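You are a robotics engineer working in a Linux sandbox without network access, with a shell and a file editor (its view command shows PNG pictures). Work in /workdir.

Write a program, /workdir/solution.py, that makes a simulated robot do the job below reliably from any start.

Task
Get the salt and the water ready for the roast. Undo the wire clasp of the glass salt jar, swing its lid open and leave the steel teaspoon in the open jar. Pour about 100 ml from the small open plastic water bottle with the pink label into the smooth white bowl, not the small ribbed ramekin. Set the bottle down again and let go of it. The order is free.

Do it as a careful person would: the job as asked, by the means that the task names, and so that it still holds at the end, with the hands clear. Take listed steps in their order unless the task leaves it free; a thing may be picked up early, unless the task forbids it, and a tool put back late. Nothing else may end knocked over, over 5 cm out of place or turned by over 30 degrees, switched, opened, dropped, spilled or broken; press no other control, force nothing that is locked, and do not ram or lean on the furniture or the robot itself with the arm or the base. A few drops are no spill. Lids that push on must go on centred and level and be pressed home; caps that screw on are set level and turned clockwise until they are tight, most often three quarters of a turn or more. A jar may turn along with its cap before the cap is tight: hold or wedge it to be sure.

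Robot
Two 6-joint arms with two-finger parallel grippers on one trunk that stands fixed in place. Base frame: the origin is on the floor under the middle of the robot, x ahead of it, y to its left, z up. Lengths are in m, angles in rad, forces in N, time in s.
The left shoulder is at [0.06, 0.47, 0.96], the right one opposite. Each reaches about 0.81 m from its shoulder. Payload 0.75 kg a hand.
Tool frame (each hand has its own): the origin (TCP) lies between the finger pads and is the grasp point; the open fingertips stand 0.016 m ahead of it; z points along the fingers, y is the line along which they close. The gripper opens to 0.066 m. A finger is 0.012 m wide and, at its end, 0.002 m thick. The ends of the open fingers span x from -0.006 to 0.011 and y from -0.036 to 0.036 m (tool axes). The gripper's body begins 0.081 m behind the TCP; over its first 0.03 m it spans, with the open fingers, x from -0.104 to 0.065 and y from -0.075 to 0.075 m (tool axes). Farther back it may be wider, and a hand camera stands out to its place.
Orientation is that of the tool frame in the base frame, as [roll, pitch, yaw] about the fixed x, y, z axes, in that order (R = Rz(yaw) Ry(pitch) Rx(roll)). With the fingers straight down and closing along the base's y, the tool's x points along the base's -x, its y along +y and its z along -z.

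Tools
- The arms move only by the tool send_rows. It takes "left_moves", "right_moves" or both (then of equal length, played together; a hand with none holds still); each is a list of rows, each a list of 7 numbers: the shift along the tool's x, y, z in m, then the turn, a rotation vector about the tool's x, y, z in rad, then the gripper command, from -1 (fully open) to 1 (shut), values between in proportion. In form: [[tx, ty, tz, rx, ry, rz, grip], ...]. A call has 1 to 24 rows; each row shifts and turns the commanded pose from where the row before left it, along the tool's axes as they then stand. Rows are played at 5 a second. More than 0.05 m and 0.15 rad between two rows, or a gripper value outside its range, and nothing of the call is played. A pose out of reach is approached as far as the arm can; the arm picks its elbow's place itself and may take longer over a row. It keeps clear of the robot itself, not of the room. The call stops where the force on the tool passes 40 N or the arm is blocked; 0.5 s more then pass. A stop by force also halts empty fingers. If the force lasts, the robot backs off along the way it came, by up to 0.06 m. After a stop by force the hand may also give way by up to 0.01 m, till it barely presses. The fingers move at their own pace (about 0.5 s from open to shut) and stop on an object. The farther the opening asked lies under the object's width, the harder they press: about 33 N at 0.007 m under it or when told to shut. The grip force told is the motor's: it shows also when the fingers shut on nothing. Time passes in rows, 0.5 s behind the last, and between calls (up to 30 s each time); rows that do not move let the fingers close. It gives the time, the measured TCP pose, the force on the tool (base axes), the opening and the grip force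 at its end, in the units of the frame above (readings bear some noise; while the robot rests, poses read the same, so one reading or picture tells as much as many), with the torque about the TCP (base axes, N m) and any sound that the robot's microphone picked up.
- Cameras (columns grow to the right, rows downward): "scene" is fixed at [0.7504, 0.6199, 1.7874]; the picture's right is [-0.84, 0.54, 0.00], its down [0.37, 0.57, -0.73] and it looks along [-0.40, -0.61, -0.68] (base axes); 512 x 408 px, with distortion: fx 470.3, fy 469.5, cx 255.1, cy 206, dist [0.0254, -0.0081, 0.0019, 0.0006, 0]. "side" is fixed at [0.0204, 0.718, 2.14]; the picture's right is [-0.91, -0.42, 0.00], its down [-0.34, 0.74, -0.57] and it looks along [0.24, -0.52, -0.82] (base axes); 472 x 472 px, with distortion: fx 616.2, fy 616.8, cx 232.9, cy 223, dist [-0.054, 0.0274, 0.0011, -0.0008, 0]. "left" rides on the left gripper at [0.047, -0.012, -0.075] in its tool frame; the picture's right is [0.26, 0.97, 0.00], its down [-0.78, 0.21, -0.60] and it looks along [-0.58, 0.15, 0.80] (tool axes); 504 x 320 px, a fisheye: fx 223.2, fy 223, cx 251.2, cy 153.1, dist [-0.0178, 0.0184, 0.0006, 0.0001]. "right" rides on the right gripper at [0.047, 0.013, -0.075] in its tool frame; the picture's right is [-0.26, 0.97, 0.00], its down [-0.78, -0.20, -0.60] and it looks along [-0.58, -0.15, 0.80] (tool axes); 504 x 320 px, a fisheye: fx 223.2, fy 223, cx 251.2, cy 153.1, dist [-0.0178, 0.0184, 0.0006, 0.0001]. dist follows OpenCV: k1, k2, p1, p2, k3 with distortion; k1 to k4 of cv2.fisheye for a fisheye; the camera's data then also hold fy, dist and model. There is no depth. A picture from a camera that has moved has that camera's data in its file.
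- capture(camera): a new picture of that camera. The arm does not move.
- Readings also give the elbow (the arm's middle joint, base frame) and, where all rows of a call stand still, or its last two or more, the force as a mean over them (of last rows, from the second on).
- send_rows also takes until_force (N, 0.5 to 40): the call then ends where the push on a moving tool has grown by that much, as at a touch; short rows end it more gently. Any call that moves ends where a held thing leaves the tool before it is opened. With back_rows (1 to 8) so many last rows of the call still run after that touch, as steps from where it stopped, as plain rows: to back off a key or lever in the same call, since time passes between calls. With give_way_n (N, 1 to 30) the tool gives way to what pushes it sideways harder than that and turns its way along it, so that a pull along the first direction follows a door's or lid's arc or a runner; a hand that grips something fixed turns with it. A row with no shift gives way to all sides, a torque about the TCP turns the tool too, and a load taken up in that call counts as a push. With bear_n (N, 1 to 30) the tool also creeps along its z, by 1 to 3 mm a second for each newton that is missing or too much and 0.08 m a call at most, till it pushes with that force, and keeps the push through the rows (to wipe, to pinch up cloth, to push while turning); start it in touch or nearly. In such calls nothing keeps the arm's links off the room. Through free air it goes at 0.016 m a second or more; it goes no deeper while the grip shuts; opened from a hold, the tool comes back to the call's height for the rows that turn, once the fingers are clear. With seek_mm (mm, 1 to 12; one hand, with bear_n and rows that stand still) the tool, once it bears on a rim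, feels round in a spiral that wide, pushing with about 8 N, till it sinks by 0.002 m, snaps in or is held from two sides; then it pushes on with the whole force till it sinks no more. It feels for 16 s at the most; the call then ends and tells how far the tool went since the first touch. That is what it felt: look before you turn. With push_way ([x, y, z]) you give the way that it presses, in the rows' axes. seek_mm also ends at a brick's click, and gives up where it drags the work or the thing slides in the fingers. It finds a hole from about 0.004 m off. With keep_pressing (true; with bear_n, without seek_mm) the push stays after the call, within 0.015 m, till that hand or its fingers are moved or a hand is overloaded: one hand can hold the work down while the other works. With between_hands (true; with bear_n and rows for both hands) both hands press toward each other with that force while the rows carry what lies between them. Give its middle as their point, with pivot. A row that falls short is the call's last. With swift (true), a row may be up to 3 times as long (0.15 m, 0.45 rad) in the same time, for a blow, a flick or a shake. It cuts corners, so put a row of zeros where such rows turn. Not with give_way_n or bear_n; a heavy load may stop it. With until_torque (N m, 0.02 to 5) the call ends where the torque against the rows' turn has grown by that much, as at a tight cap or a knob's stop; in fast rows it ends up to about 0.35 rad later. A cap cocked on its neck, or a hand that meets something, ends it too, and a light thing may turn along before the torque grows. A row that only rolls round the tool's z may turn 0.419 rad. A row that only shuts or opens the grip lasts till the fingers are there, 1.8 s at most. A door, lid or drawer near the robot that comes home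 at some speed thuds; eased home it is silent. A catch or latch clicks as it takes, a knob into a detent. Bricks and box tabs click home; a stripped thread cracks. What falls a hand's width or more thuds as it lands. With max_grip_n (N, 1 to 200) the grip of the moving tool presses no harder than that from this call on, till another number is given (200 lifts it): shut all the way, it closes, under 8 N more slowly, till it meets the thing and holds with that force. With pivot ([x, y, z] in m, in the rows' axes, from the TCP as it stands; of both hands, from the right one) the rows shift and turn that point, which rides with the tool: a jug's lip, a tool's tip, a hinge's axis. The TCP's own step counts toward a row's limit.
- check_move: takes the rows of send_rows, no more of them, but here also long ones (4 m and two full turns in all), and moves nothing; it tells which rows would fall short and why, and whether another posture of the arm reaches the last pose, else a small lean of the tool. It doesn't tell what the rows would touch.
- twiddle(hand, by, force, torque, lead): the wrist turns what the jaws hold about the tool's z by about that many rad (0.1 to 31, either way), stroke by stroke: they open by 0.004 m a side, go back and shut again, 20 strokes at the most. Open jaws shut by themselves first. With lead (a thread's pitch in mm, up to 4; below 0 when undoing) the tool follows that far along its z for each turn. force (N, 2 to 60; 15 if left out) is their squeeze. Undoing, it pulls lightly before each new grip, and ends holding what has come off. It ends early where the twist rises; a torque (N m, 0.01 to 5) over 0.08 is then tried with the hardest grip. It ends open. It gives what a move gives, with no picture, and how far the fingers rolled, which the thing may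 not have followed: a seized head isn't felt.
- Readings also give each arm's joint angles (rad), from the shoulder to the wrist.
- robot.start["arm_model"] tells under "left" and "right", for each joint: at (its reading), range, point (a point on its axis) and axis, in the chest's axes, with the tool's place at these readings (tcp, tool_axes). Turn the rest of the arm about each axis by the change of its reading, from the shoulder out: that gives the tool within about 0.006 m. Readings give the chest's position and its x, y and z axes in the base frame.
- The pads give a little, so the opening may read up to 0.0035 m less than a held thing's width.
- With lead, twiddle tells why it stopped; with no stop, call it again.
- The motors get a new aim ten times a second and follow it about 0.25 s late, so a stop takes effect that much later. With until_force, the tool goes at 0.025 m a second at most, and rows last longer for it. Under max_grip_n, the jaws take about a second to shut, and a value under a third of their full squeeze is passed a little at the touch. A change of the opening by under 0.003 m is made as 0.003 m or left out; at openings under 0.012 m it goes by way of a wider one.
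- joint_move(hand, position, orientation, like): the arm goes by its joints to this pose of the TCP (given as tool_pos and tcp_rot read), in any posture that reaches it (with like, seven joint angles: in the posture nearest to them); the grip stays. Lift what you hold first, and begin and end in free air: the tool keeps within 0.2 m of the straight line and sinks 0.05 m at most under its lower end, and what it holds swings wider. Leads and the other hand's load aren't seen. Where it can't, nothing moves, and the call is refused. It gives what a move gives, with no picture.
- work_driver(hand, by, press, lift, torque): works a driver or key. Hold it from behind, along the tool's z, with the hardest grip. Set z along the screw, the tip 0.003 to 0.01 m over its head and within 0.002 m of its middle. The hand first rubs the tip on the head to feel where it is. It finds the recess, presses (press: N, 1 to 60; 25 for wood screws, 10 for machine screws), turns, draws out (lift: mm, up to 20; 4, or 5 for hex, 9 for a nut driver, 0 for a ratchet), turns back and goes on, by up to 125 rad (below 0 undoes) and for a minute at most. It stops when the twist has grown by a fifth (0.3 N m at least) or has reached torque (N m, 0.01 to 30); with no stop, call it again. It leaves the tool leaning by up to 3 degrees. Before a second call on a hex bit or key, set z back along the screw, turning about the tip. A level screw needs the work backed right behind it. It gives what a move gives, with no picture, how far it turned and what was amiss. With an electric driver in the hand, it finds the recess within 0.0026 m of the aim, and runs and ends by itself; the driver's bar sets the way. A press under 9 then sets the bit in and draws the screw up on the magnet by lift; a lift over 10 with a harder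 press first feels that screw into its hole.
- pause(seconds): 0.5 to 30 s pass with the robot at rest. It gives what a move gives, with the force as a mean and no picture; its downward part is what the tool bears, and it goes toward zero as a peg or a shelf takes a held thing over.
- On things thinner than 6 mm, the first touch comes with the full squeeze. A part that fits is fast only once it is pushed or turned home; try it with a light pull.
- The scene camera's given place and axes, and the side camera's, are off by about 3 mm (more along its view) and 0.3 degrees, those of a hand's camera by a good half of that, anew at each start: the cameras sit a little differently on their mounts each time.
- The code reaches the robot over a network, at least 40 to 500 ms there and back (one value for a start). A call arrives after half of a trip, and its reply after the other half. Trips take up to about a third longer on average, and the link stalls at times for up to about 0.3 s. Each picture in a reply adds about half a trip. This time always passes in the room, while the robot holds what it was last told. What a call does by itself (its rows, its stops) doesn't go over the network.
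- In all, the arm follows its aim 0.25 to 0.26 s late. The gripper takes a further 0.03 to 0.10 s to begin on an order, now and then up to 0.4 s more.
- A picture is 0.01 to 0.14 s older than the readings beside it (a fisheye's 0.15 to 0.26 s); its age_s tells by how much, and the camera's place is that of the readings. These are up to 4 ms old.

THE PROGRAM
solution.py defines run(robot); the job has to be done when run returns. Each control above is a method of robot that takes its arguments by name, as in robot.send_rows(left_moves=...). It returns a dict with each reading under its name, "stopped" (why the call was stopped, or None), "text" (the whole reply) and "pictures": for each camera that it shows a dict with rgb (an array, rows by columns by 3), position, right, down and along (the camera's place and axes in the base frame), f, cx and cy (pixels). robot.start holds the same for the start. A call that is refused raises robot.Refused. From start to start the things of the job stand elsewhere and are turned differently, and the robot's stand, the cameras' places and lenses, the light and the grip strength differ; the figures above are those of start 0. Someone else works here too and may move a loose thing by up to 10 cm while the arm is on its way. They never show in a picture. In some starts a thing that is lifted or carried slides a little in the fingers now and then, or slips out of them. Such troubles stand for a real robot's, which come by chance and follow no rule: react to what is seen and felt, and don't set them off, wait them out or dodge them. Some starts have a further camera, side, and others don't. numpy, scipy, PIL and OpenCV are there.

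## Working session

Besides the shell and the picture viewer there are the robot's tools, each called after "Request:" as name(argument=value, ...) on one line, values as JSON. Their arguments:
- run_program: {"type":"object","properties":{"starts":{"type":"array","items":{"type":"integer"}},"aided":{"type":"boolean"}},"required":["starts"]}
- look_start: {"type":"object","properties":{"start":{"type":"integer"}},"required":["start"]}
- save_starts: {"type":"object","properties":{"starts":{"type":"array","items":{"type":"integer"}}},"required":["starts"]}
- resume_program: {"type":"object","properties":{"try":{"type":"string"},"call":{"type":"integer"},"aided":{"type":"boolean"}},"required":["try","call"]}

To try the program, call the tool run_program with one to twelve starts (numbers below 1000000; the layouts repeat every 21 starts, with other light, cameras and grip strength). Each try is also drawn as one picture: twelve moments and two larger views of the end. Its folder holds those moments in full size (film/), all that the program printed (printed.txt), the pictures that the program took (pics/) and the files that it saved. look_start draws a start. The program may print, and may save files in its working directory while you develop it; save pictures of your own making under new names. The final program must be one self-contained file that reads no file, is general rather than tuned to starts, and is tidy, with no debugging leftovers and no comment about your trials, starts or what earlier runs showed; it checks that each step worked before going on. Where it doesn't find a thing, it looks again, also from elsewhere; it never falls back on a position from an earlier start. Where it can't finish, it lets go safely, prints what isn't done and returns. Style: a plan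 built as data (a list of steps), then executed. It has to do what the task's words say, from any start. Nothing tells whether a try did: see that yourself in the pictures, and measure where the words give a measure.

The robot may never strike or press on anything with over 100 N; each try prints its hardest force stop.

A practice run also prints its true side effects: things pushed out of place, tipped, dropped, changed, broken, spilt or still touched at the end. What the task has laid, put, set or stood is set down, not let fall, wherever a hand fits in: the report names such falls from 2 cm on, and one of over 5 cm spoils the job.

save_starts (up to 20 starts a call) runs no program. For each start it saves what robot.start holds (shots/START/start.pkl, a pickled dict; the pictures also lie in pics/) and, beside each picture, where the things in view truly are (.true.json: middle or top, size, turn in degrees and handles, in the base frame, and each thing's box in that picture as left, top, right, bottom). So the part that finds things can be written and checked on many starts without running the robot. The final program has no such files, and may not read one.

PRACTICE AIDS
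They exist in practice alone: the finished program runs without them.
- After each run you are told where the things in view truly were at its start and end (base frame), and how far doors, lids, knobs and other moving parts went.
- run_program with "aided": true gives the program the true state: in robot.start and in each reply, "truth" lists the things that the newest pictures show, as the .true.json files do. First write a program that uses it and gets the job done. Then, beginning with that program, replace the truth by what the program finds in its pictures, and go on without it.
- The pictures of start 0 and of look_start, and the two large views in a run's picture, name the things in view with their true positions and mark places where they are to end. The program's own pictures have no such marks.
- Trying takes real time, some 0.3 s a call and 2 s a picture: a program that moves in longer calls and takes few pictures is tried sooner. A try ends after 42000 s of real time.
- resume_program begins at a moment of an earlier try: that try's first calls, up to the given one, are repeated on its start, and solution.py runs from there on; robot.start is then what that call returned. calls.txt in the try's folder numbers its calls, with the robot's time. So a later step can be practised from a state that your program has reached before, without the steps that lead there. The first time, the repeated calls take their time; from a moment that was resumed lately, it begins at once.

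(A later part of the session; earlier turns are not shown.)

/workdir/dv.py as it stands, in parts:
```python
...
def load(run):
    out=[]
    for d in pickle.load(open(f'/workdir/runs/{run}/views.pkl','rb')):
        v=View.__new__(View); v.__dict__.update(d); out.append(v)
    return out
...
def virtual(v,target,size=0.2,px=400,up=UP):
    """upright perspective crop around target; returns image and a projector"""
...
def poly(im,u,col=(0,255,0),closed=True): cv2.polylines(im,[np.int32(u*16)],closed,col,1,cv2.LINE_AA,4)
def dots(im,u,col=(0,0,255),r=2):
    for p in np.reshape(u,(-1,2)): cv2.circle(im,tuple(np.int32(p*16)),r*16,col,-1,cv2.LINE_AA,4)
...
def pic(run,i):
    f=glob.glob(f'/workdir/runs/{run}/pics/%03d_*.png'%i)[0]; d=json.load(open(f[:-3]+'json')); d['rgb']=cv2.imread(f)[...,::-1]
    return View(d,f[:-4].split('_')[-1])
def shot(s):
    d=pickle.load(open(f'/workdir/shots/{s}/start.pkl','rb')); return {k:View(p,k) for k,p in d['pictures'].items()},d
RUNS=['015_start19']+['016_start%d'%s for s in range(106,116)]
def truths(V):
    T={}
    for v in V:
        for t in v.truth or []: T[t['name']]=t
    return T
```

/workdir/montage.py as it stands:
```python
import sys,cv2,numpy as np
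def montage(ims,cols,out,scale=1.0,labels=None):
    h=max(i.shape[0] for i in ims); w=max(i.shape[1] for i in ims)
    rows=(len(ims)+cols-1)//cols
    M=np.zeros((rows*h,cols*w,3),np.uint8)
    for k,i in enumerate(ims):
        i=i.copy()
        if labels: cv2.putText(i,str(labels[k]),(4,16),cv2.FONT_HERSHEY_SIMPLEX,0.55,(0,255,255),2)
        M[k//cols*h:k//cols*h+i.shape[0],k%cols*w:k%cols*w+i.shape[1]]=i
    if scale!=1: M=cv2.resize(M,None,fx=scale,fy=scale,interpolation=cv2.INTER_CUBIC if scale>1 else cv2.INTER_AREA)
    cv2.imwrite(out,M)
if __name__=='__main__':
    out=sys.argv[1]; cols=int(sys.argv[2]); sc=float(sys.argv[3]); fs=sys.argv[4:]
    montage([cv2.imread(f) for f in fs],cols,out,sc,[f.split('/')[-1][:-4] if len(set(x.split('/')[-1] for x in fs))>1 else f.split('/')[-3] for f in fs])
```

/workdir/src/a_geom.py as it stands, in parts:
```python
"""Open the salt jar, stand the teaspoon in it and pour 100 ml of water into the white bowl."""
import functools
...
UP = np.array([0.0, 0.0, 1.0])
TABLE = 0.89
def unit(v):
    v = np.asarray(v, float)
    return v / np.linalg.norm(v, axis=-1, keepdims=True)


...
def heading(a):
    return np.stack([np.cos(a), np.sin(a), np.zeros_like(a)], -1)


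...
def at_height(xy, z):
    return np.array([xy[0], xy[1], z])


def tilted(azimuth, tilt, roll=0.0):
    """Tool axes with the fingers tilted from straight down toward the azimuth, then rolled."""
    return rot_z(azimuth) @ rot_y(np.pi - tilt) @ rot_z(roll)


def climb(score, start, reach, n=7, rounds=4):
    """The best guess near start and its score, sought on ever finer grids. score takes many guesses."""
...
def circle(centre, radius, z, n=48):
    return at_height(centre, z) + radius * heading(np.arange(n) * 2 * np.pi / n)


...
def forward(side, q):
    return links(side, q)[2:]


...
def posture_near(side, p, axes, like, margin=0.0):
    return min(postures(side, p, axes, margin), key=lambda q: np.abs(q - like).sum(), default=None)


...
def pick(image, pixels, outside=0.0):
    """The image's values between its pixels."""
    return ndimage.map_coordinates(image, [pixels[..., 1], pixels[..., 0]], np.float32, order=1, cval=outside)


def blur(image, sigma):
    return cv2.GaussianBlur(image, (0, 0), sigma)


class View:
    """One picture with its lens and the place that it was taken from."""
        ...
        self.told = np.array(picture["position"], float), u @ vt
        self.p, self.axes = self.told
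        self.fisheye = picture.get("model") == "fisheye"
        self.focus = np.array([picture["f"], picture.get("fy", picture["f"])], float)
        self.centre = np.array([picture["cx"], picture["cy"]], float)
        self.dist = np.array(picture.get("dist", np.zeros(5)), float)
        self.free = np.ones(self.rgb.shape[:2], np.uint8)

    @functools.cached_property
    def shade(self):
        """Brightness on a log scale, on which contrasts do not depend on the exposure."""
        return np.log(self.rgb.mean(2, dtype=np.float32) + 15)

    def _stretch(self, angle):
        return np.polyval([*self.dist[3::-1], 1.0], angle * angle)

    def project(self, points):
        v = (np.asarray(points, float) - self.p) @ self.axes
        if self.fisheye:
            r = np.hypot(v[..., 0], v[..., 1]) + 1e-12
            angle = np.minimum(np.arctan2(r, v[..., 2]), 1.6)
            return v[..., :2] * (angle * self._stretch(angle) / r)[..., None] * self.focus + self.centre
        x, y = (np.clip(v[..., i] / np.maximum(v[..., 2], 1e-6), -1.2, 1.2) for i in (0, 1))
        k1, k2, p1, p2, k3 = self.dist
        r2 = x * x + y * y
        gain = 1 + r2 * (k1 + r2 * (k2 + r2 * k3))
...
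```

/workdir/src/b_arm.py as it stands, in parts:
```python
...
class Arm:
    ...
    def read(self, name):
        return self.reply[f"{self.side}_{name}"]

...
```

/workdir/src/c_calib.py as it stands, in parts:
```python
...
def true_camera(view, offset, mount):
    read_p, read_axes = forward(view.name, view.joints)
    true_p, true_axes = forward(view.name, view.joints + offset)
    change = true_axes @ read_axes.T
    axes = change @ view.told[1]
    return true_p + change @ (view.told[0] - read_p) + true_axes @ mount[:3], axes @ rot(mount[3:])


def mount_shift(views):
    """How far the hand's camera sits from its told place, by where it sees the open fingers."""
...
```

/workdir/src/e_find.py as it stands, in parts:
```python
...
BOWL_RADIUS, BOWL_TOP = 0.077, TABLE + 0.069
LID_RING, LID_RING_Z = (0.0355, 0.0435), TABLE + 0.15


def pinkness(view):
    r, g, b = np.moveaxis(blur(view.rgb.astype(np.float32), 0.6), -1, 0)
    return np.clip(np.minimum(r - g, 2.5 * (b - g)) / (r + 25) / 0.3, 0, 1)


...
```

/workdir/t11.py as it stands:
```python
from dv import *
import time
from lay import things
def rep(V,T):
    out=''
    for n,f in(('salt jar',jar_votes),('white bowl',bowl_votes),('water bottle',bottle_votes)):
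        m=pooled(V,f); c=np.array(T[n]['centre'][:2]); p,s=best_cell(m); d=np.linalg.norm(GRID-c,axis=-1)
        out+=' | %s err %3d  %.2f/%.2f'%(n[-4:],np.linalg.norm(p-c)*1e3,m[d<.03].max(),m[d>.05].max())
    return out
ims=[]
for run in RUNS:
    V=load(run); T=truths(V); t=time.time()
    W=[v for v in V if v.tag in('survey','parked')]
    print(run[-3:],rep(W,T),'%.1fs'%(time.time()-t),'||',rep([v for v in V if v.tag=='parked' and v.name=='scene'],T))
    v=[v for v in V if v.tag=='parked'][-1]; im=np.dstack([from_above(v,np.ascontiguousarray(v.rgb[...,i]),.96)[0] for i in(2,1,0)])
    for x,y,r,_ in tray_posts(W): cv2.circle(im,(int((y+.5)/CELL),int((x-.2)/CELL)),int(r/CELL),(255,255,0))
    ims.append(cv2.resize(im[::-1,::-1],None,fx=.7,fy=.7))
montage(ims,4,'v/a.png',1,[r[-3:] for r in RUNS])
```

View /workdir/v/b.png

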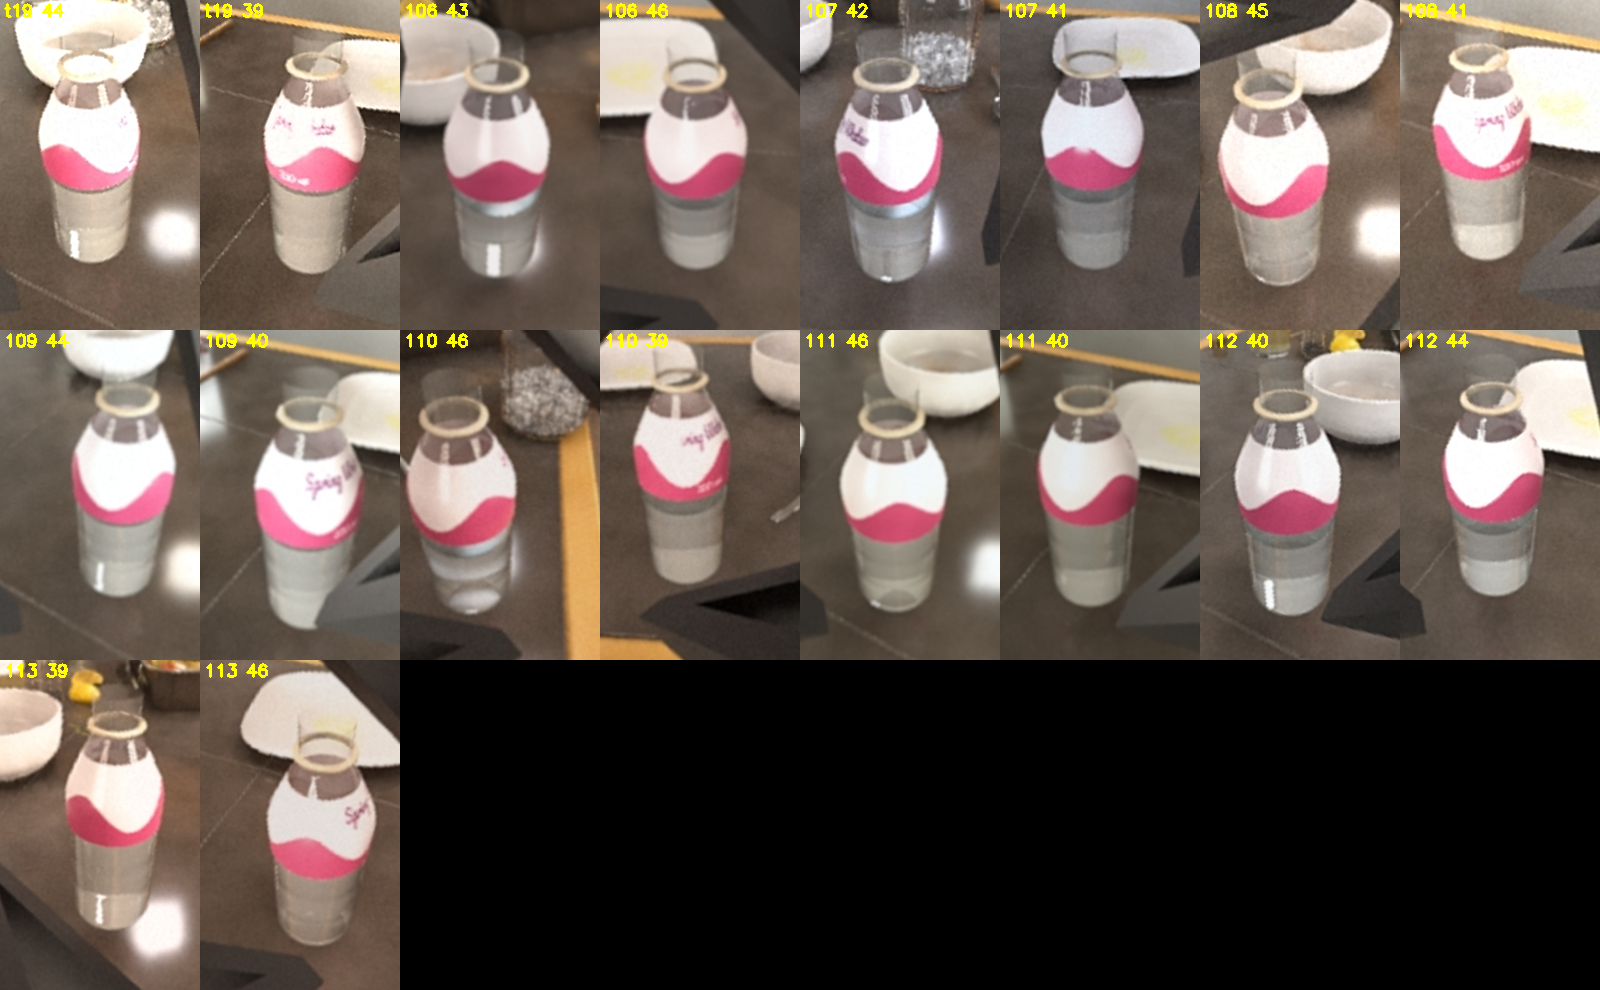

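View /workdir/v/a.png

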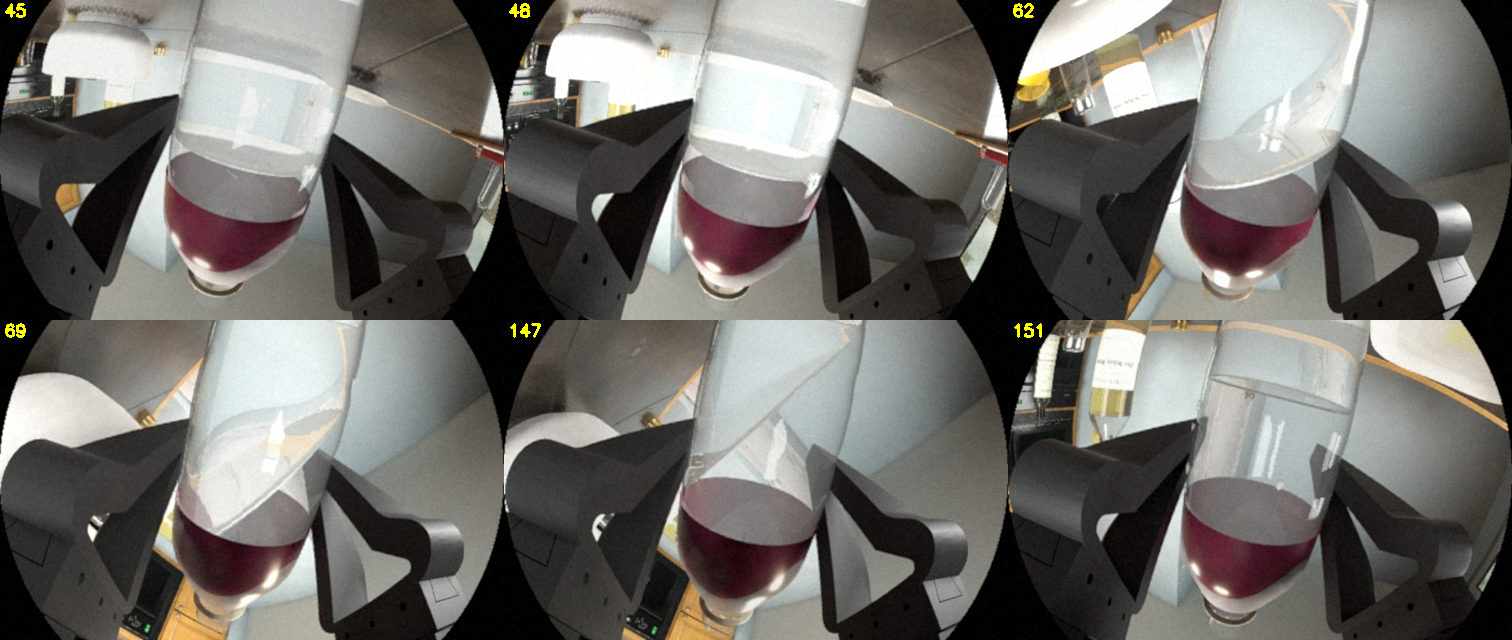

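```bash
cd /workdir; cat > src/f_fit.py <<'E'
# ---------------------------------------------------------------- fitting outlines in close views

def shown(view, pixels):
    return pick(view.free, pixels) > 0.9


def rise(view, image, high, low, half):
    """How much higher the image is at the points high than at their partners low, from -1 to 1."""
    a, b = view.project(high), view.project(low)
    step = pick(image, a) - pick(image, b)
    return step / (np.abs(step) + half) * (shown(view, a) & shown(view, b))


def change(view, one, other):
    """How much the colour differs between the points and their partners, from 0 to 1."""
    a, b = view.project(one), view.project(other)
    step = np.sqrt(sum((pick(c, a) - pick(c, b)) ** 2 for c in view.colours))
    return step / (step + 0.4) * (shown(view, a) & shown(view, b))


def fit(score, start, reach):
    """Climb with wide pairs of points first, then with close ones."""
    rough, _ = climb(lambda g: score(g, 0.002), start, reach, 9, 2)
    return climb(lambda g: score(g, 0.0008), rough, np.array(reach) / 8, 5, 4)


# The jar: its place is the middle of the pale ring on the shut lid.

def ring_score(views, centres, apart, radii=LID_RING, turn=np.eye(3)):
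    pale = np.vstack([circle((0, 0), radii[0] + apart, 0), circle((0, 0), radii[1] - apart, 0)]) @ turn.T
    dark = np.vstack([circle((0, 0), radii[0] - apart, 0), circle((0, 0), radii[1] + apart, 0)]) @ turn.T
    return np.mean([rise(v, v.shade, centres[:, None] + pale, centres[:, None] + dark, 0.15).mean(1)
                    for v in views], 0)


def fit_jar(views, start, reach=0.024):
    return fit(functools.partial(ring_score, views), start, [reach, reach, reach * 2 / 3])


# The bottle: its place is the middle of its foot.

LABEL_RADIUS, LABEL_FOOT, BODY_RADIUS, NECK_RING = 0.029, 0.083, 0.0278, (0.014, 0.146)


def bottle_score(view, feet, axes, apart, neck=True):
    """How well bottles with these feet and axes match the label, the sides and the ring on the neck."""
    feet, axes = feet[:, None], np.broadcast_to(axes, feet.shape)[:, None]
    toward = view.p - feet
    toward = toward - (toward * axes).sum(-1, keepdims=True) * axes
    limb = np.arccos(np.minimum(LABEL_RADIUS / np.linalg.norm(toward, axis=-1, keepdims=True), 0.9))
    toward = unit(toward)
    aside = np.cross(axes, toward)

    def wall(angle, radius, height):
        return feet + height * axes + radius * (np.cos(angle) * toward + np.sin(angle) * aside)

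    arc = limb * np.linspace(-0.85, 0.85, 16)[:, None]
    hem = rise(view, view.pink, wall(arc, LABEL_RADIUS, LABEL_FOOT + apart),
               wall(arc, LABEL_RADIUS, LABEL_FOOT - apart), 0.2).mean(1)
    sides = limb * np.tile([-1, 1], 8)[:, None]
    total = hem
    for radius, low, high, weight in ((LABEL_RADIUS, 0.085, 0.107, 1.0), (BODY_RADIUS, 0.015, 0.08, 1.0)):
        heights = np.linspace(low, high, 16)[:, None]
        total = total + weight * change(view, wall(sides, radius - apart, heights), wall(sides, radius + apart, heights)).mean(1)
    if neck:
        around = np.linspace(0, 2 * np.pi, 16, endpoint=False)[:, None]
        ring = wall(around, *NECK_RING)
        total = total + sum(rise(view, view.shade, ring, wall(around, NECK_RING[0] + s * 0.004, NECK_RING[1]), 0.15).mean(1) for s in (-1, 1)) / 2
    return total / (3 + neck)


def fit_bottle(views, start, reach=0.032):
    return fit(lambda g, apart: np.mean([bottle_score(v, g, UP, apart) for v in views], 0),
               start, [reach, reach, reach / 2])
E
python3 - <<'E'
import re
s=open('src/a_geom.py').read()
s=s.replace('''    def _stretch(self, angle):''','''    @functools.cached_property
    def colours(self):
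        return [np.log(self.rgb[..., i].astype(np.float32) + 15) for i in range(3)]

    @functools.cached_property
    def pink(self):
        r, g, b = np.moveaxis(blur(self.rgb.astype(np.float32), 0.6), -1, 0)
        return np.clip(np.minimum(r - g, 2.5 * (b - g)) / (r + 25) / 0.3, 0, 1)

    def _stretch(self, angle):''')
open('src/a_geom.py','w').write(s)
s=open('src/e_find.py').read()
s=re.sub(r'def pinkness.*?\n\n\n','',s,1,flags=re.S).replace('pinkness(view)','view.pink').replace('(0.0355, 0.0435), TABLE + 0.15','(0.037, 0.045), TABLE + 0.146')
open('src/e_find.py','w').write(s)
E
python3 t11.py; cat > t17.py <<'E'
from dv import *
import time
ims=[]
def draw_bottle(im,pr,foot,axis,eye):
    e1=unit(np.cross(axis,eye-foot)); e2=np.cross(axis,e1); a=np.linspace(0,2*np.pi,40)[:,None]
    for r,z in((.0278,0),(.029,.083),(.029,.105),(.017,.133),NECK_RING,(.012,.163)):
        poly(im,pr(foot+axis*z+r*(np.cos(a)*e1+np.sin(a)*e2)))
if __name__=='__main__':
  for run in RUNS:
    V=load(run); T=truths(V); W=[v for v in V if v.tag=='water bottle']; c0=at_height(T['water bottle']['centre'],.89)
    t=time.time(); c,s=fit_bottle(W,c0+[.01,.01,0])
    print(run[-3:],W[0].name,((c-c0)*1e3).round(1),'%.2f %.1fs'%(s,time.time()-t),end=' ')
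    for v in W:
        c1,s1=fit_bottle([v],c,.008); print(((c1-c)*1e3).round(1),'%.2f'%s1,end=' ')
        im,pr=virtual(v,c+[0,0,.085],0.2,330); draw_bottle(im,pr,c,UP,v.p); ims.append(im[:,75:-75])
    print('wrong place %.2f'%fit_bottle(W,c0+[.0,-.08,0])[1])
  montage(ims[:16],8,'v/a.png')
E
python3 t17.py
```

```text
t19  |  jar err   5  0.41/0.12 | bowl err   4  0.49/0.19 | ttle err  19  0.30/0.13 2.5s ||  |  jar err   5  0.58/0.41 | bowl err   6  0.77/0.67 | ttle err  22  0.44/0.21
106  |  jar err   4  0.47/0.10 | bowl err   5  0.70/0.16 | ttle err  15  0.50/0.16 2.3s ||  |  jar err   6  0.88/0.35 | bowl err   4  0.90/0.62 | ttle err  15  0.61/0.17
107  |  jar err   3  0.49/0.14 | bowl err   3  0.78/0.19 | ttle err   8  0.38/0.06 2.2s ||  |  jar err   7  0.73/0.33 | bowl err   5  1.16/0.57 | ttle err  24  0.35/0.18
108  |  jar err   3  0.41/0.13 | bowl err   9  0.57/0.16 | ttle err   7  0.26/0.07 2.2s ||  |  jar err  17  0.88/0.40 | bowl err  12  0.66/0.51 | ttle err  16  0.22/0.05
109  |  jar err   6  0.28/0.11 | bowl err   9  0.59/0.19 | ttle err  20  0.41/0.20 2.2s ||  |  jar err   7  0.81/0.29 | bowl err   7  0.85/0.66 | ttle err  16  0.41/0.16
110  |  jar err   3  0.35/0.13 | bowl err   5  0.58/0.19 | ttle err   7  0.31/0.11 2.5s ||  |  jar err   3  0.62/0.41 | bowl err   4  1.32/0.60 | ttle err  25  0.37/0.21
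111  |  jar err   3  0.47/0.12 | bowl err   3  0.78/0.18 | ttle err  16  0.34/0.09 2.8s ||  |  jar err   5  0.67/0.39 | bowl err   5  1.21/0.59 | ttle err  22  0.30/0.15
112  |  jar err   1  0.51/0.14 | bowl err   1  0.97/0.18 | ttle err  16  0.51/0.19 2.7s ||  |  jar err   1  0.77/0.36 | bowl err   3  1.31/0.25 | ttle err  24  0.39/0.21
113  |  jar err   8  0.39/0.15 | bowl err   1  0.54/0.19 | ttle err  24  0.27/0.17 2.6s ||  |  jar err   8  0.76/0.33 | bowl err  11  1.05/0.67 | ttle err  30  0.28/0.21
114  |  jar err   1  0.43/0.12 | bowl err  11  0.73/0.22 | ttle err  24  0.42/0.27 2.4s ||  |  jar err   8  0.82/0.26 | bowl err   5  1.00/0.64 | ttle err  15  0.42/0.09
115  |  jar err   4  0.38/0.15 | bowl err   0  0.60/0.21 | ttle err  16  0.31/0.09 2.8s ||  |  jar err   7  0.62/0.42 | bowl err   2  1.08/0.70 | ttle err  19  0.42/0.17
t19 left [ 9. -5.  3.] 0.43 0.1s [-0.5  1.4  1.3] 0.46 [ 1.9  0.7 -3.5] 0.49 wrong place 0.13
106 left [1.5 2.7 2.6] 0.49 0.1s [ 0.2 -0.3 -0.1] 0.53 [-0.2  0.1  0. ] 0.45 wrong place 0.13
107 left [5.2 6.  2.5] 0.50 0.1s [-0.1  0.7  0.3] 0.56 [-1.8 -0.5  2.1] 0.46 wrong place 0.14
108 left [ 7.5 16.3  2.2] 0.49 0.1s [0.1 0.1 0.4] 0.52 [ 0.8  0.9 -0.8] 0.49 wrong place 0.09
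109 left [ -9.3 -11.    1.1] 0.47 0.1s [ 0.4 -0.7 -0.4] 0.52 [ 0.   0.6 -0.3] 0.45 wrong place 0.11
110 left [19.3 13.   3.5] 0.48 0.1s [ 0.4 -2.2 -2.1] 0.56 [ 1.5  0.3 -0.7] 0.44 wrong place 0.14
111 left [0.2 7.2 0.2] 0.48 0.1s [ 0.5 -1.8 -1.8] 0.55 [ 1.7  2.2 -1.8] 0.50 wrong place 0.13
112 left [4.2 6.5 1. ] 0.57 0.1s [-0.1 -0.1 -0.2] 0.62 [ 0.1 -0.1  0.1] 0.52 wrong place 0.13
113 left [ -5.  -14.   -0.1] 0.41 0.1s [-0.1 -3.5 -3.1] 0.52 [-0.6 -0.4  1.6] 0.47 wrong place 0.14
114 left [  1.2 -12.    1. ] 0.42 0.1s [0.4 2.6 3.2] 0.43 [-1.1 -0.2  0.2] 0.51 wrong place 0.14
115 left [4.5 7.  0.8] 0.49 0.1s [-0.5  2.1  1.5] 0.50 [-1.2 -0.6  1.5] 0.53 wrong place 0.15<stdin>:15: DeprecationWarning: 'count' is passed as positional argument
```

View /workdir/v/a.png

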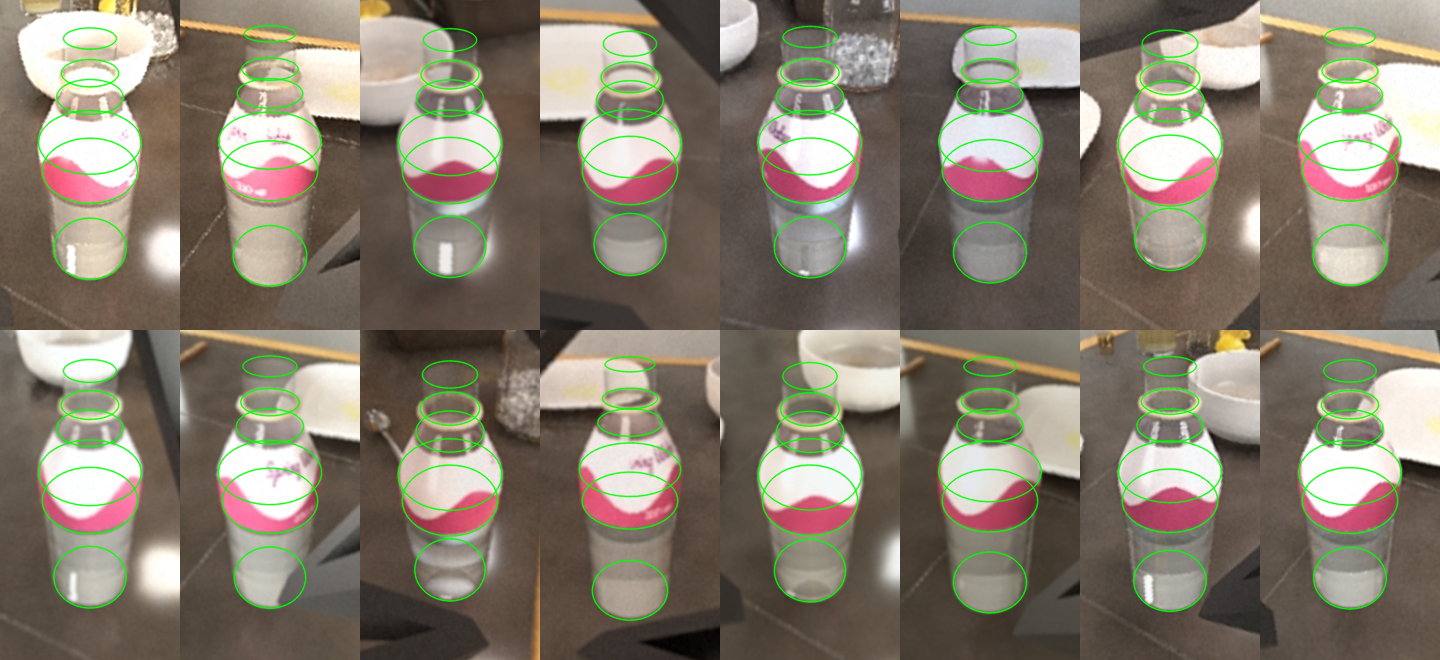

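```bash
cd /workdir; cat >> dv.py <<'E'
def pic_arm(run,i,offset,mount=np.zeros(6),like=None):
    v=pic(run,i); m=1 if v.name=='right' else -1
    C=np.array([[-0.2588*m,0.9659,0],[-0.777,-0.208*m,-0.594],[-0.574,-0.154*m,0.804]]).T; u,_,vt=np.linalg.svd(C); C=u@vt
    if 'ref' not in pic_arm.__dict__:
        d=shot(0)[1]; pic_arm.ref={}
        for s in('left','right'):
            w=View(d['pictures'][s],s); A=Rotation.from_euler('xyz',d[s+'_tcp_rot']).as_matrix(); pic_arm.ref[s]=((w.p-d[s+'_tool_pos'])@A,A.T@w.axes)
    e,C=pic_arm.ref[v.name]; A=v.axes@C.T; p=v.p-A@e
    v.joints=posture_near(v.name,p,A,np.zeros(6) if like is None else like); v.p,v.axes=true_camera(v,offset,mount); v.tool=forward(v.name,v.joints+offset)
    return v
E
cat > t18.py <<'E'
from t17 import *
import itertools
D=[]
for run in RUNS:
    V=load(run); T=truths(V); W=[v for v in V if v.tag=='water bottle']; c0=at_height(T['water bottle']['centre'],.89); D.append((W,fit_bottle(W,c0)[0]))
import dv
def ev(**k):
    old={n:dv.__dict__[n] for n in k}; dv.__dict__.update(k)
    R=[climb(lambda g:np.mean([bottle_score(v,g,UP,.0008) for v in W],0),c,[.003]*3,5,4) for W,c in D]
    dv.__dict__.update(old); print(k,'%.4f z %.4f'%(np.mean([r[1] for r in R]),np.mean([r[0][2] for r in R])))
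ev()
for r in(.028,.0285,.0295): ev(LABEL_RADIUS=r)
for r in(.0265,.027,.0274,.0283): ev(BODY_RADIUS=r)
for n in((.0135,.146),(.0145,.146),(.014,.145),(.014,.147),(.014,.148)): ev(NECK_RING=n)
E
python3 t18.py; ls runs/014_start14/pics | grep left.png | tr '\n' ' '; cat runs/014_start14/printed.txt | cut -c1-200 | tail -22
```

```text
{} 0.4673 z 0.8913
{'LABEL_RADIUS': 0.028} 0.4510 z 0.8912
{'LABEL_RADIUS': 0.0285} 0.4598 z 0.8910
{'LABEL_RADIUS': 0.0295} 0.4587 z 0.8915
{'BODY_RADIUS': 0.0265} 0.4525 z 0.8916
{'BODY_RADIUS': 0.027} 0.4534 z 0.8914
{'BODY_RADIUS': 0.0274} 0.4607 z 0.8913
{'BODY_RADIUS': 0.0283} 0.4683 z 0.8913
{'NECK_RING': (0.0135, 0.146)} 0.4600 z 0.8913
{'NECK_RING': (0.0145, 0.146)} 0.4702 z 0.8913
{'NECK_RING': (0.014, 0.145)} 0.4869 z 0.8921
{'NECK_RING': (0.014, 0.147)} 0.4524 z 0.8911
{'NECK_RING': (0.014, 0.148)} 0.4278 z 0.8911
038_left.png 045_left.png 048_left.png 055_left.png 062_left.png 069_left.png 072_left.png 075_left.png 077_left.png 080_left.png 082_left.png 085_left.png 087_left.png 090_left.png 092_left.png 095_left.png 097_left.png 100_left.png 102_left.png 105_left.png 107_left.png 110_left.png 112_left.png 115_left.png 117_left.png 120_left.png 122_left.png 125_left.png 127_left.png 130_left.png 132_left.png 135_left.png 137_left.png 140_left.png 147_left.png 151_left.png 158_left.png 163_left.png 78 80.7 ([0.628, 0.163, 0.98], 80) [] [] [-8.68, 8.34, 2.24] 0.0511 None
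80 82.6 ([0.628, 0.163, 0.981], 82) [] [] [-8.24, 7.13, 2.55] 0.0511 None
82 84.6 ([0.628, 0.161, 0.984], 84) [] [] [1.15, -0.62, 2.42] 0.0511 None
84 86.5 ([0.628, 0.161, 0.985], 85) [] [] [-3.86, 3.09, 3.14] 0.0511 None
86 89.0 ([0.628, 0.162, 0.986], 88) [] [] [-4.77, 4.53, 3.6] 0.0511 None
88 90.9 ([0.628, 0.162, 0.987], 90) [] [] [-5.68, 5.33, 2.46] 0.0507 None
Traceback (most recent call last):
  File "solution.py", line 443, in run
    L.move(g-A[:,2]*.06+UP*.15,A)
    ~~~~~~^^^^^^^^^^^^^^^^^^^^^^^
  File "solution.py", line 282, in move
    stopped = self.follow([(p, axes)], step)
  File "solution.py", line 249, in follow
    return self.play(self.path_through(poses, step, turn), **options)
                     ~~~~~~~~~~~~~~~~~^^^^^^^^^^^^^^^^^^^
  File "solution.py", line 243, in path_through
    raise Trouble(f"the {self.side} arm cannot follow the way")
<run_path>.Trouble: the left arm cannot follow the way
```

```bash
cd /workdir; python3 - <<'E'
s=open('src/f_fit.py').read()
s=s.replace('0.029, 0.083, 0.0278, (0.014, 0.146)','0.029, 0.085, 0.028, (0.0143, 0.1465)').replace('(LABEL_RADIUS, 0.085, 0.107, 1.0)','(LABEL_RADIUS, 0.087, 0.109, 1.0)')
s+='''

# The water: its surface is level, and the bottle's inside has this radius at these heights.

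INSIDE = np.array([[0.001, 0.024], [0.005, 0.0273], [0.108, 0.0278], [0.113, 0.027], [0.122, 0.0235],
                   [0.137, 0.016], [0.147, 0.0113], [0.163, 0.0113]])
MOUTH_Z, MOUTH_RADIUS = INSIDE[-1]


def water_below(level, tilt):
    """The millilitres that lie below this level over the middle of the foot, in a bottle so tilted."""
    z = np.linspace(INSIDE[0, 0], MOUTH_Z, 163)
    r = np.interp(z, *INSIDE.T)
    wet = np.clip((np.asarray(level)[..., None] - z * np.cos(tilt)) / (r * np.sin(tilt) + 1e-4), -1, 1)
    return (r * r * (np.arccos(-wet) + wet * np.sqrt(1 - wet * wet))).sum(-1) * (z[1] - z[0]) * 1e6


def water_kept(tilt):
    """The millilitres that stay in the bottle at this tilt."""
    return water_below(MOUTH_Z * np.cos(tilt) - MOUTH_RADIUS * np.sin(tilt), tilt)
'''
open('src/f_fit.py','w').write(s)
E
cat > t19.py <<'E'
from t17 import *
print([(t,round(float(water_kept(np.radians(t))))) for t in (0,50,60,65,70,72,74,76,78,80,82,84,86,88,90,92)])
off=np.array([0,.0009,.0007,-.0004,.0283,.0654])
I=[45,48,55,62,69,72,82,92,102,107,112,117,122,127,132,137,147,151]
V=[pic_arm('014_start14',i,off) for i in I]
O=[pic_arm('014_start14',i,off) for i in (38,45,158)]
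sh=mount_shift(O); print(sh); V=[pic_arm('014_start14',i,off,np.r_[sh,0,0,0]) for i in I]
p,A=V[1].tool; foot0=(np.array([.475,.311,.89])-p)@A; ax0=A[2]; print(foot0,ax0)
ims=[];maps=[]
def held(v,g):
    p,A=v.tool; ax=unit(ax0+g[:,3:4]*np.cross([0,1,0],ax0)+g[:,4:5]*np.array([0,1,0])); 
    mid=foot0+ax0*.07+g[:,:3]
    return p+(mid-ax*.07)@A.T,ax@A.T
def gradient_map(v,foot,axis,vols):
    tilt=np.arccos(axis[2]); lv=np.linspace(-.03,.17,200); level=np.interp(vols,water_below(lv,tilt),lv)
    t=v.p-foot; t=t-axis*(t@axis); limb=np.arccos(.028/np.linalg.norm(t)); t=unit(t); s=np.cross(axis,t)
    a=limb*np.linspace(-.9,.9,60)[:,None]; rad=.0275*(np.cos(a)*t+np.sin(a)*s)
    z=(level[:,None]-rad[:,2])/axis[2]; P=foot+rad+z[...,None]*axis
    return P,(z>.008)&(z<.083)
for i,v in zip(I,V):
    sc=lambda g,ap:bottle_score(v,*held(v,g),ap,False)
    g,s=fit(lambda g,ap:sc(np.c_[g,np.zeros((len(g),2))],ap),np.zeros(3),[.012,.012,.012])
    g,s=climb(lambda g:sc(g,.0005),np.r_[g,0,0],[.002,.002,.002,.06,.03],5,4)
    foot,axis=[x[0] for x in held(v,g[None])]
    print(i,(g[:3]*1e3).round(1),np.degrees(g[3:]).round(1),'%.2f'%s,'tilt %.1f'%np.degrees(np.arccos(axis[2])))
    im=np.ascontiguousarray(v.rgb[...,::-1]); draw_bottle(im,v.project,foot,axis,v.p); ims.append(im[:,130:400])
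    vols=np.arange(20,260,.5); P,ok=gradient_map(v,foot,axis,vols); u=v.project(P)
    m=pick(v.shade,u)*ok; m=np.uint8(np.clip((m-np.median(m[m>0]))*220+128,0,255))*ok
    m=cv2.cvtColor(cv2.resize(np.uint8(m),(85,480))[::-1],8)
    for q in range(40,260,20): cv2.line(m,(0,480-(q-20)*2),(5,480-(q-20)*2),(0,0,255) if q%100==0 else (0,255,0),1)
    maps.append(m)
montage(ims[:6],6,'v/a.png',1,I); montage(maps,18,'v/b.png',1,I)
cv2.imwrite('v/a.png',np.vstack([cv2.imread('v/a.png')[:,:1530],cv2.imread('v/b.png')]))
E
python3 t19.py
```

```text
[(0, 316), (50, 309), (60, 298), (65, 288), (70, 271), (72, 261), (74, 249), (76, 234), (78, 214), (80, 192), (82, 168), (84, 144), (86, 120), (88, 96), (90, 73), (92, 52)]
[ 0.0013 -0.0007  0.0029]
[ 0.07   -0.      0.0185] [-0.948   0.0045 -0.3184]
45 [-3.9 -2.7  3.5] [ 2.8 -1. ] 0.51 tilt 2.5
48 [-8.7  1.8  4.7] [-1.1 -0.3] 0.53 tilt 1.1
55 [-8.5  2.   4.5] [-1.9 -0.4] 0.52 tilt 1.6
62 [-7.3  0.9  3.6] [-1.9  1. ] 0.60 tilt 29.6
69 [-4.8  0.7  2.5] [1.5 0.4] 0.61 tilt 54.1
72 [-5.4  1.2  2.8] [0.4 0.2] 0.59 tilt 64.1
82 [-6.   1.2  3. ] [0.6 0.1] 0.58 tilt 67.8
92 [-6.3  1.4  3.1] [-0.2 -0.4] 0.59 tilt 72.5
102 [-6.6  1.4  3.1] [-0.4 -0.3] 0.58 tilt 77.4
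107 [-6.1  1.6  2.6] [-1.7  0.9] 0.55 tilt 78.4
112 [-6.1  1.7  2.8] [-0.9  1.3] 0.53 tilt 80.3
117 [-5.8  1.4  2.3] [-1.7  0.8] 0.54 tilt 82.8
122 [-6.2  1.5  2.6] [-2.1  0.2] 0.56 tilt 85.1
127 [-5.5  1.3  2.3] [-1.7  0.8] 0.56 tilt 86.5
132 [-6.   1.   2.8] [-2.1  1.5] 0.55 tilt 88.1
137 [-5.5  1.3  2.3] [-1.1  1.2] 0.56 tilt 90.1
147 [-5.6  1.5  2.6] [-1.1  1.2] 0.61 tilt 54.0
151 [-5.4  1.5  2.9] [-1.3  0.9] 0.61 tilt 1.7
```

View /workdir/v/a.png

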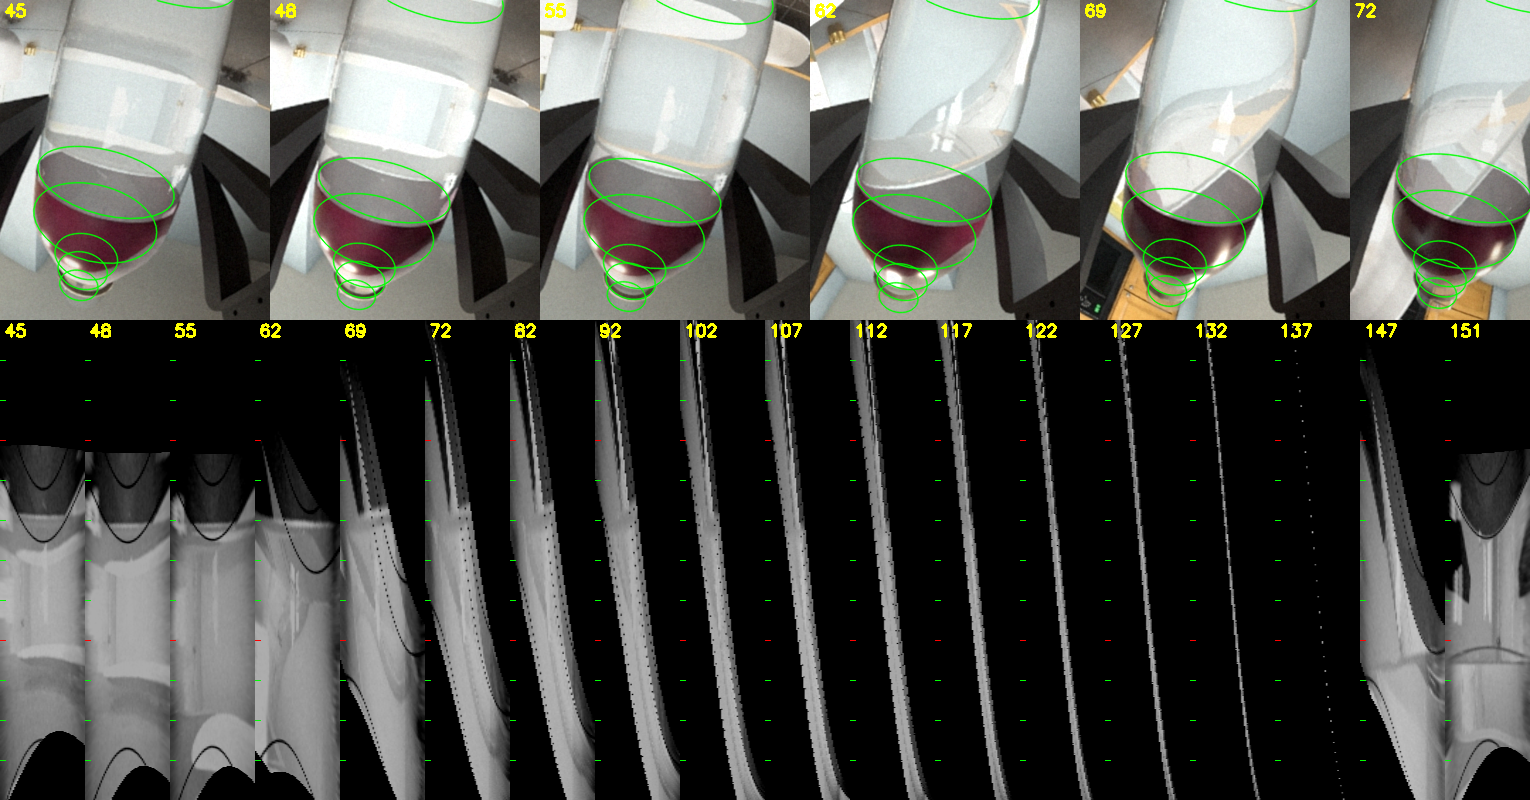

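```bash
cd /workdir
cat > t20.py <<'E'
from dv import *
import time
SP=np.array([[-.07,.004,.004],[-.05,.0042,.007],[-.02,.003,.011],[.01,.002,.012],[.025,.003,.009],[.031,.0095,.008],[.04,.0135,.008],[.05,.0143,.008],[.06,.0115,.008],[.068,.005,.008]])
def spoon_score(views,g,apart,SP=SP):
    s=np.r_[np.linspace(-.068,.024,14),np.linspace(.029,.066,10)]
    w,z=np.interp(s,SP[:,0],SP[:,1]),np.interp(s,SP[:,0],SP[:,2]); sl=(np.interp(s+.001,SP[:,0],SP[:,1])-np.interp(s-.001,SP[:,0],SP[:,1]))/.002
    P=np.c_[s,w,z]; N=unit(np.c_[-sl,np.ones_like(s),0*s]); P=np.vstack([P,P*[1,-1,1],[[-.07,0,z[0]],[.07,0,z[-1]]]*2]); N=np.vstack([N,N*[1,-1,1],[[-1,0,0],[1,0,0]]*2])
    a=heading(g[:,3])[:,None]; b=np.cross(UP,a)
    W=lambda Q:g[:,None,:3]+Q[:,:1]*a+Q[:,1:2]*b+Q[:,2:]*UP
    i,o,oo=W(P-N*apart),W(P+N*apart),W(P+N*apart*3)
    return np.mean([change(v,i,o).mean(1)-.5*change(v,o,oo).mean(1) for v in views],0)
if __name__=='__main__':
  D=[]
  for run in RUNS:
    V=load(run); T=truths(V); W=[v for v in V if v.tag=='teaspoon']; t=T['teaspoon']; g0=np.r_[t['centre'][:2],.89,np.radians(t['yaw'])]
    tt=time.time()
    g,s=climb(lambda g:spoon_score(W,g,.002),g0,[.02,.02,.006,.1],7,2)
    g,s=climb(lambda g:spoon_score(W,g,.001),g,[.003,.003,.003,.03],5,4)
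    print(run[-3:],W[0].name,((g-g0)[:3]*1e3).round(1),np.degrees(g[3]-g0[3]).round(1),'%.2f'%s,'%.1f'%(time.time()-tt)); D.append((W,g))
  S=SP.copy()
  for it in range(3):
    for k in range(len(S)):
        for j,d in((1,.0004),(2,.001)):
            def f(x): Q=S.copy(); Q[k,j]+=x; return np.mean([spoon_score(W,g[None],.0008,Q) for W,g in D])
            S[k,j]+=max(np.arange(-3,4)*d,key=f)
    D=[(W,climb(lambda g:spoon_score(W,g,.0008,S),g,[.002,.002,.002,.02],5,3)[0]) for W,g in D]
    print(np.mean([spoon_score(W,g[None],.0008,S) for W,g in D]),np.mean([g[2] for W,g in D]))
  print(S,[round(g[2],4) for W,g in D])
  ims=[]
  for W,g in D[:6]:
    for v in W:
        im,pr=virtual(v,g[:3],.17,250); a=heading(g[3]); b=np.cross(UP,a); Q=np.vstack([S,S[::-1]*[1,-1,1]]); dots(im,pr(g[:3]+Q[:,:1]*a+Q[:,1:2]*b+Q[:,2:]*UP),(0,255,0),1); ims.append(im)
  montage(ims,6,'v/a.png')
E
python3 t20.py
```

```text
t19 right [ 4.4  0.2 -5.5] -1.7 0.31 0.9
106 left [1.8 0.9 0.6] 0.4 0.29 0.8
107 right [ 0.2 -1.5  2. ] -1.1 0.29 0.8
108 left [10.2 10.9  0.5] 1.3 0.32 0.8
109 left [-11.8 -12.4  -3.5] 2.4 0.27 0.8
110 left [22.8 13.9  3.1] 4.5 0.33 0.9
111 left [ 1.9  3.9 -0.1] -0.3 0.32 0.8
112 left [5.2 7.2 3. ] -1.8 0.36 0.9
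113 left [-7.  -9.1 -3.5] -3.4 0.31 0.8
114 left [ 0.9 -9.8 -1. ] -1.4 0.31 0.9
115 left [ 3.7  8.9 -0.7] 0.4 0.39 0.9
0.29705286 0.8897821969696971
0.30964935 0.8899640151515151
0.32455948 0.8897594696969697
[[-0.07    0.004   0.004 ]
 [-0.05    0.0042  0.003 ]
 [-0.02    0.003   0.01  ]
 [ 0.01    0.0028  0.012 ]
 [ 0.025   0.0034  0.011 ]
 [ 0.031   0.0111  0.012 ]
 [ 0.04    0.0151  0.009 ]
 [ 0.05    0.0147  0.009 ]
 [ 0.06    0.0123  0.009 ]
 [ 0.068   0.0038  0.008 ]] [np.float64(0.8875), np.float64(0.8908), np.float64(0.8883), np.float64(0.89), np.float64(0.8893), np.float64(0.8966), np.float64(0.8916), np.float64(0.8898), np.float64(0.8858), np.float64(0.888), np.float64(0.8898)]
```

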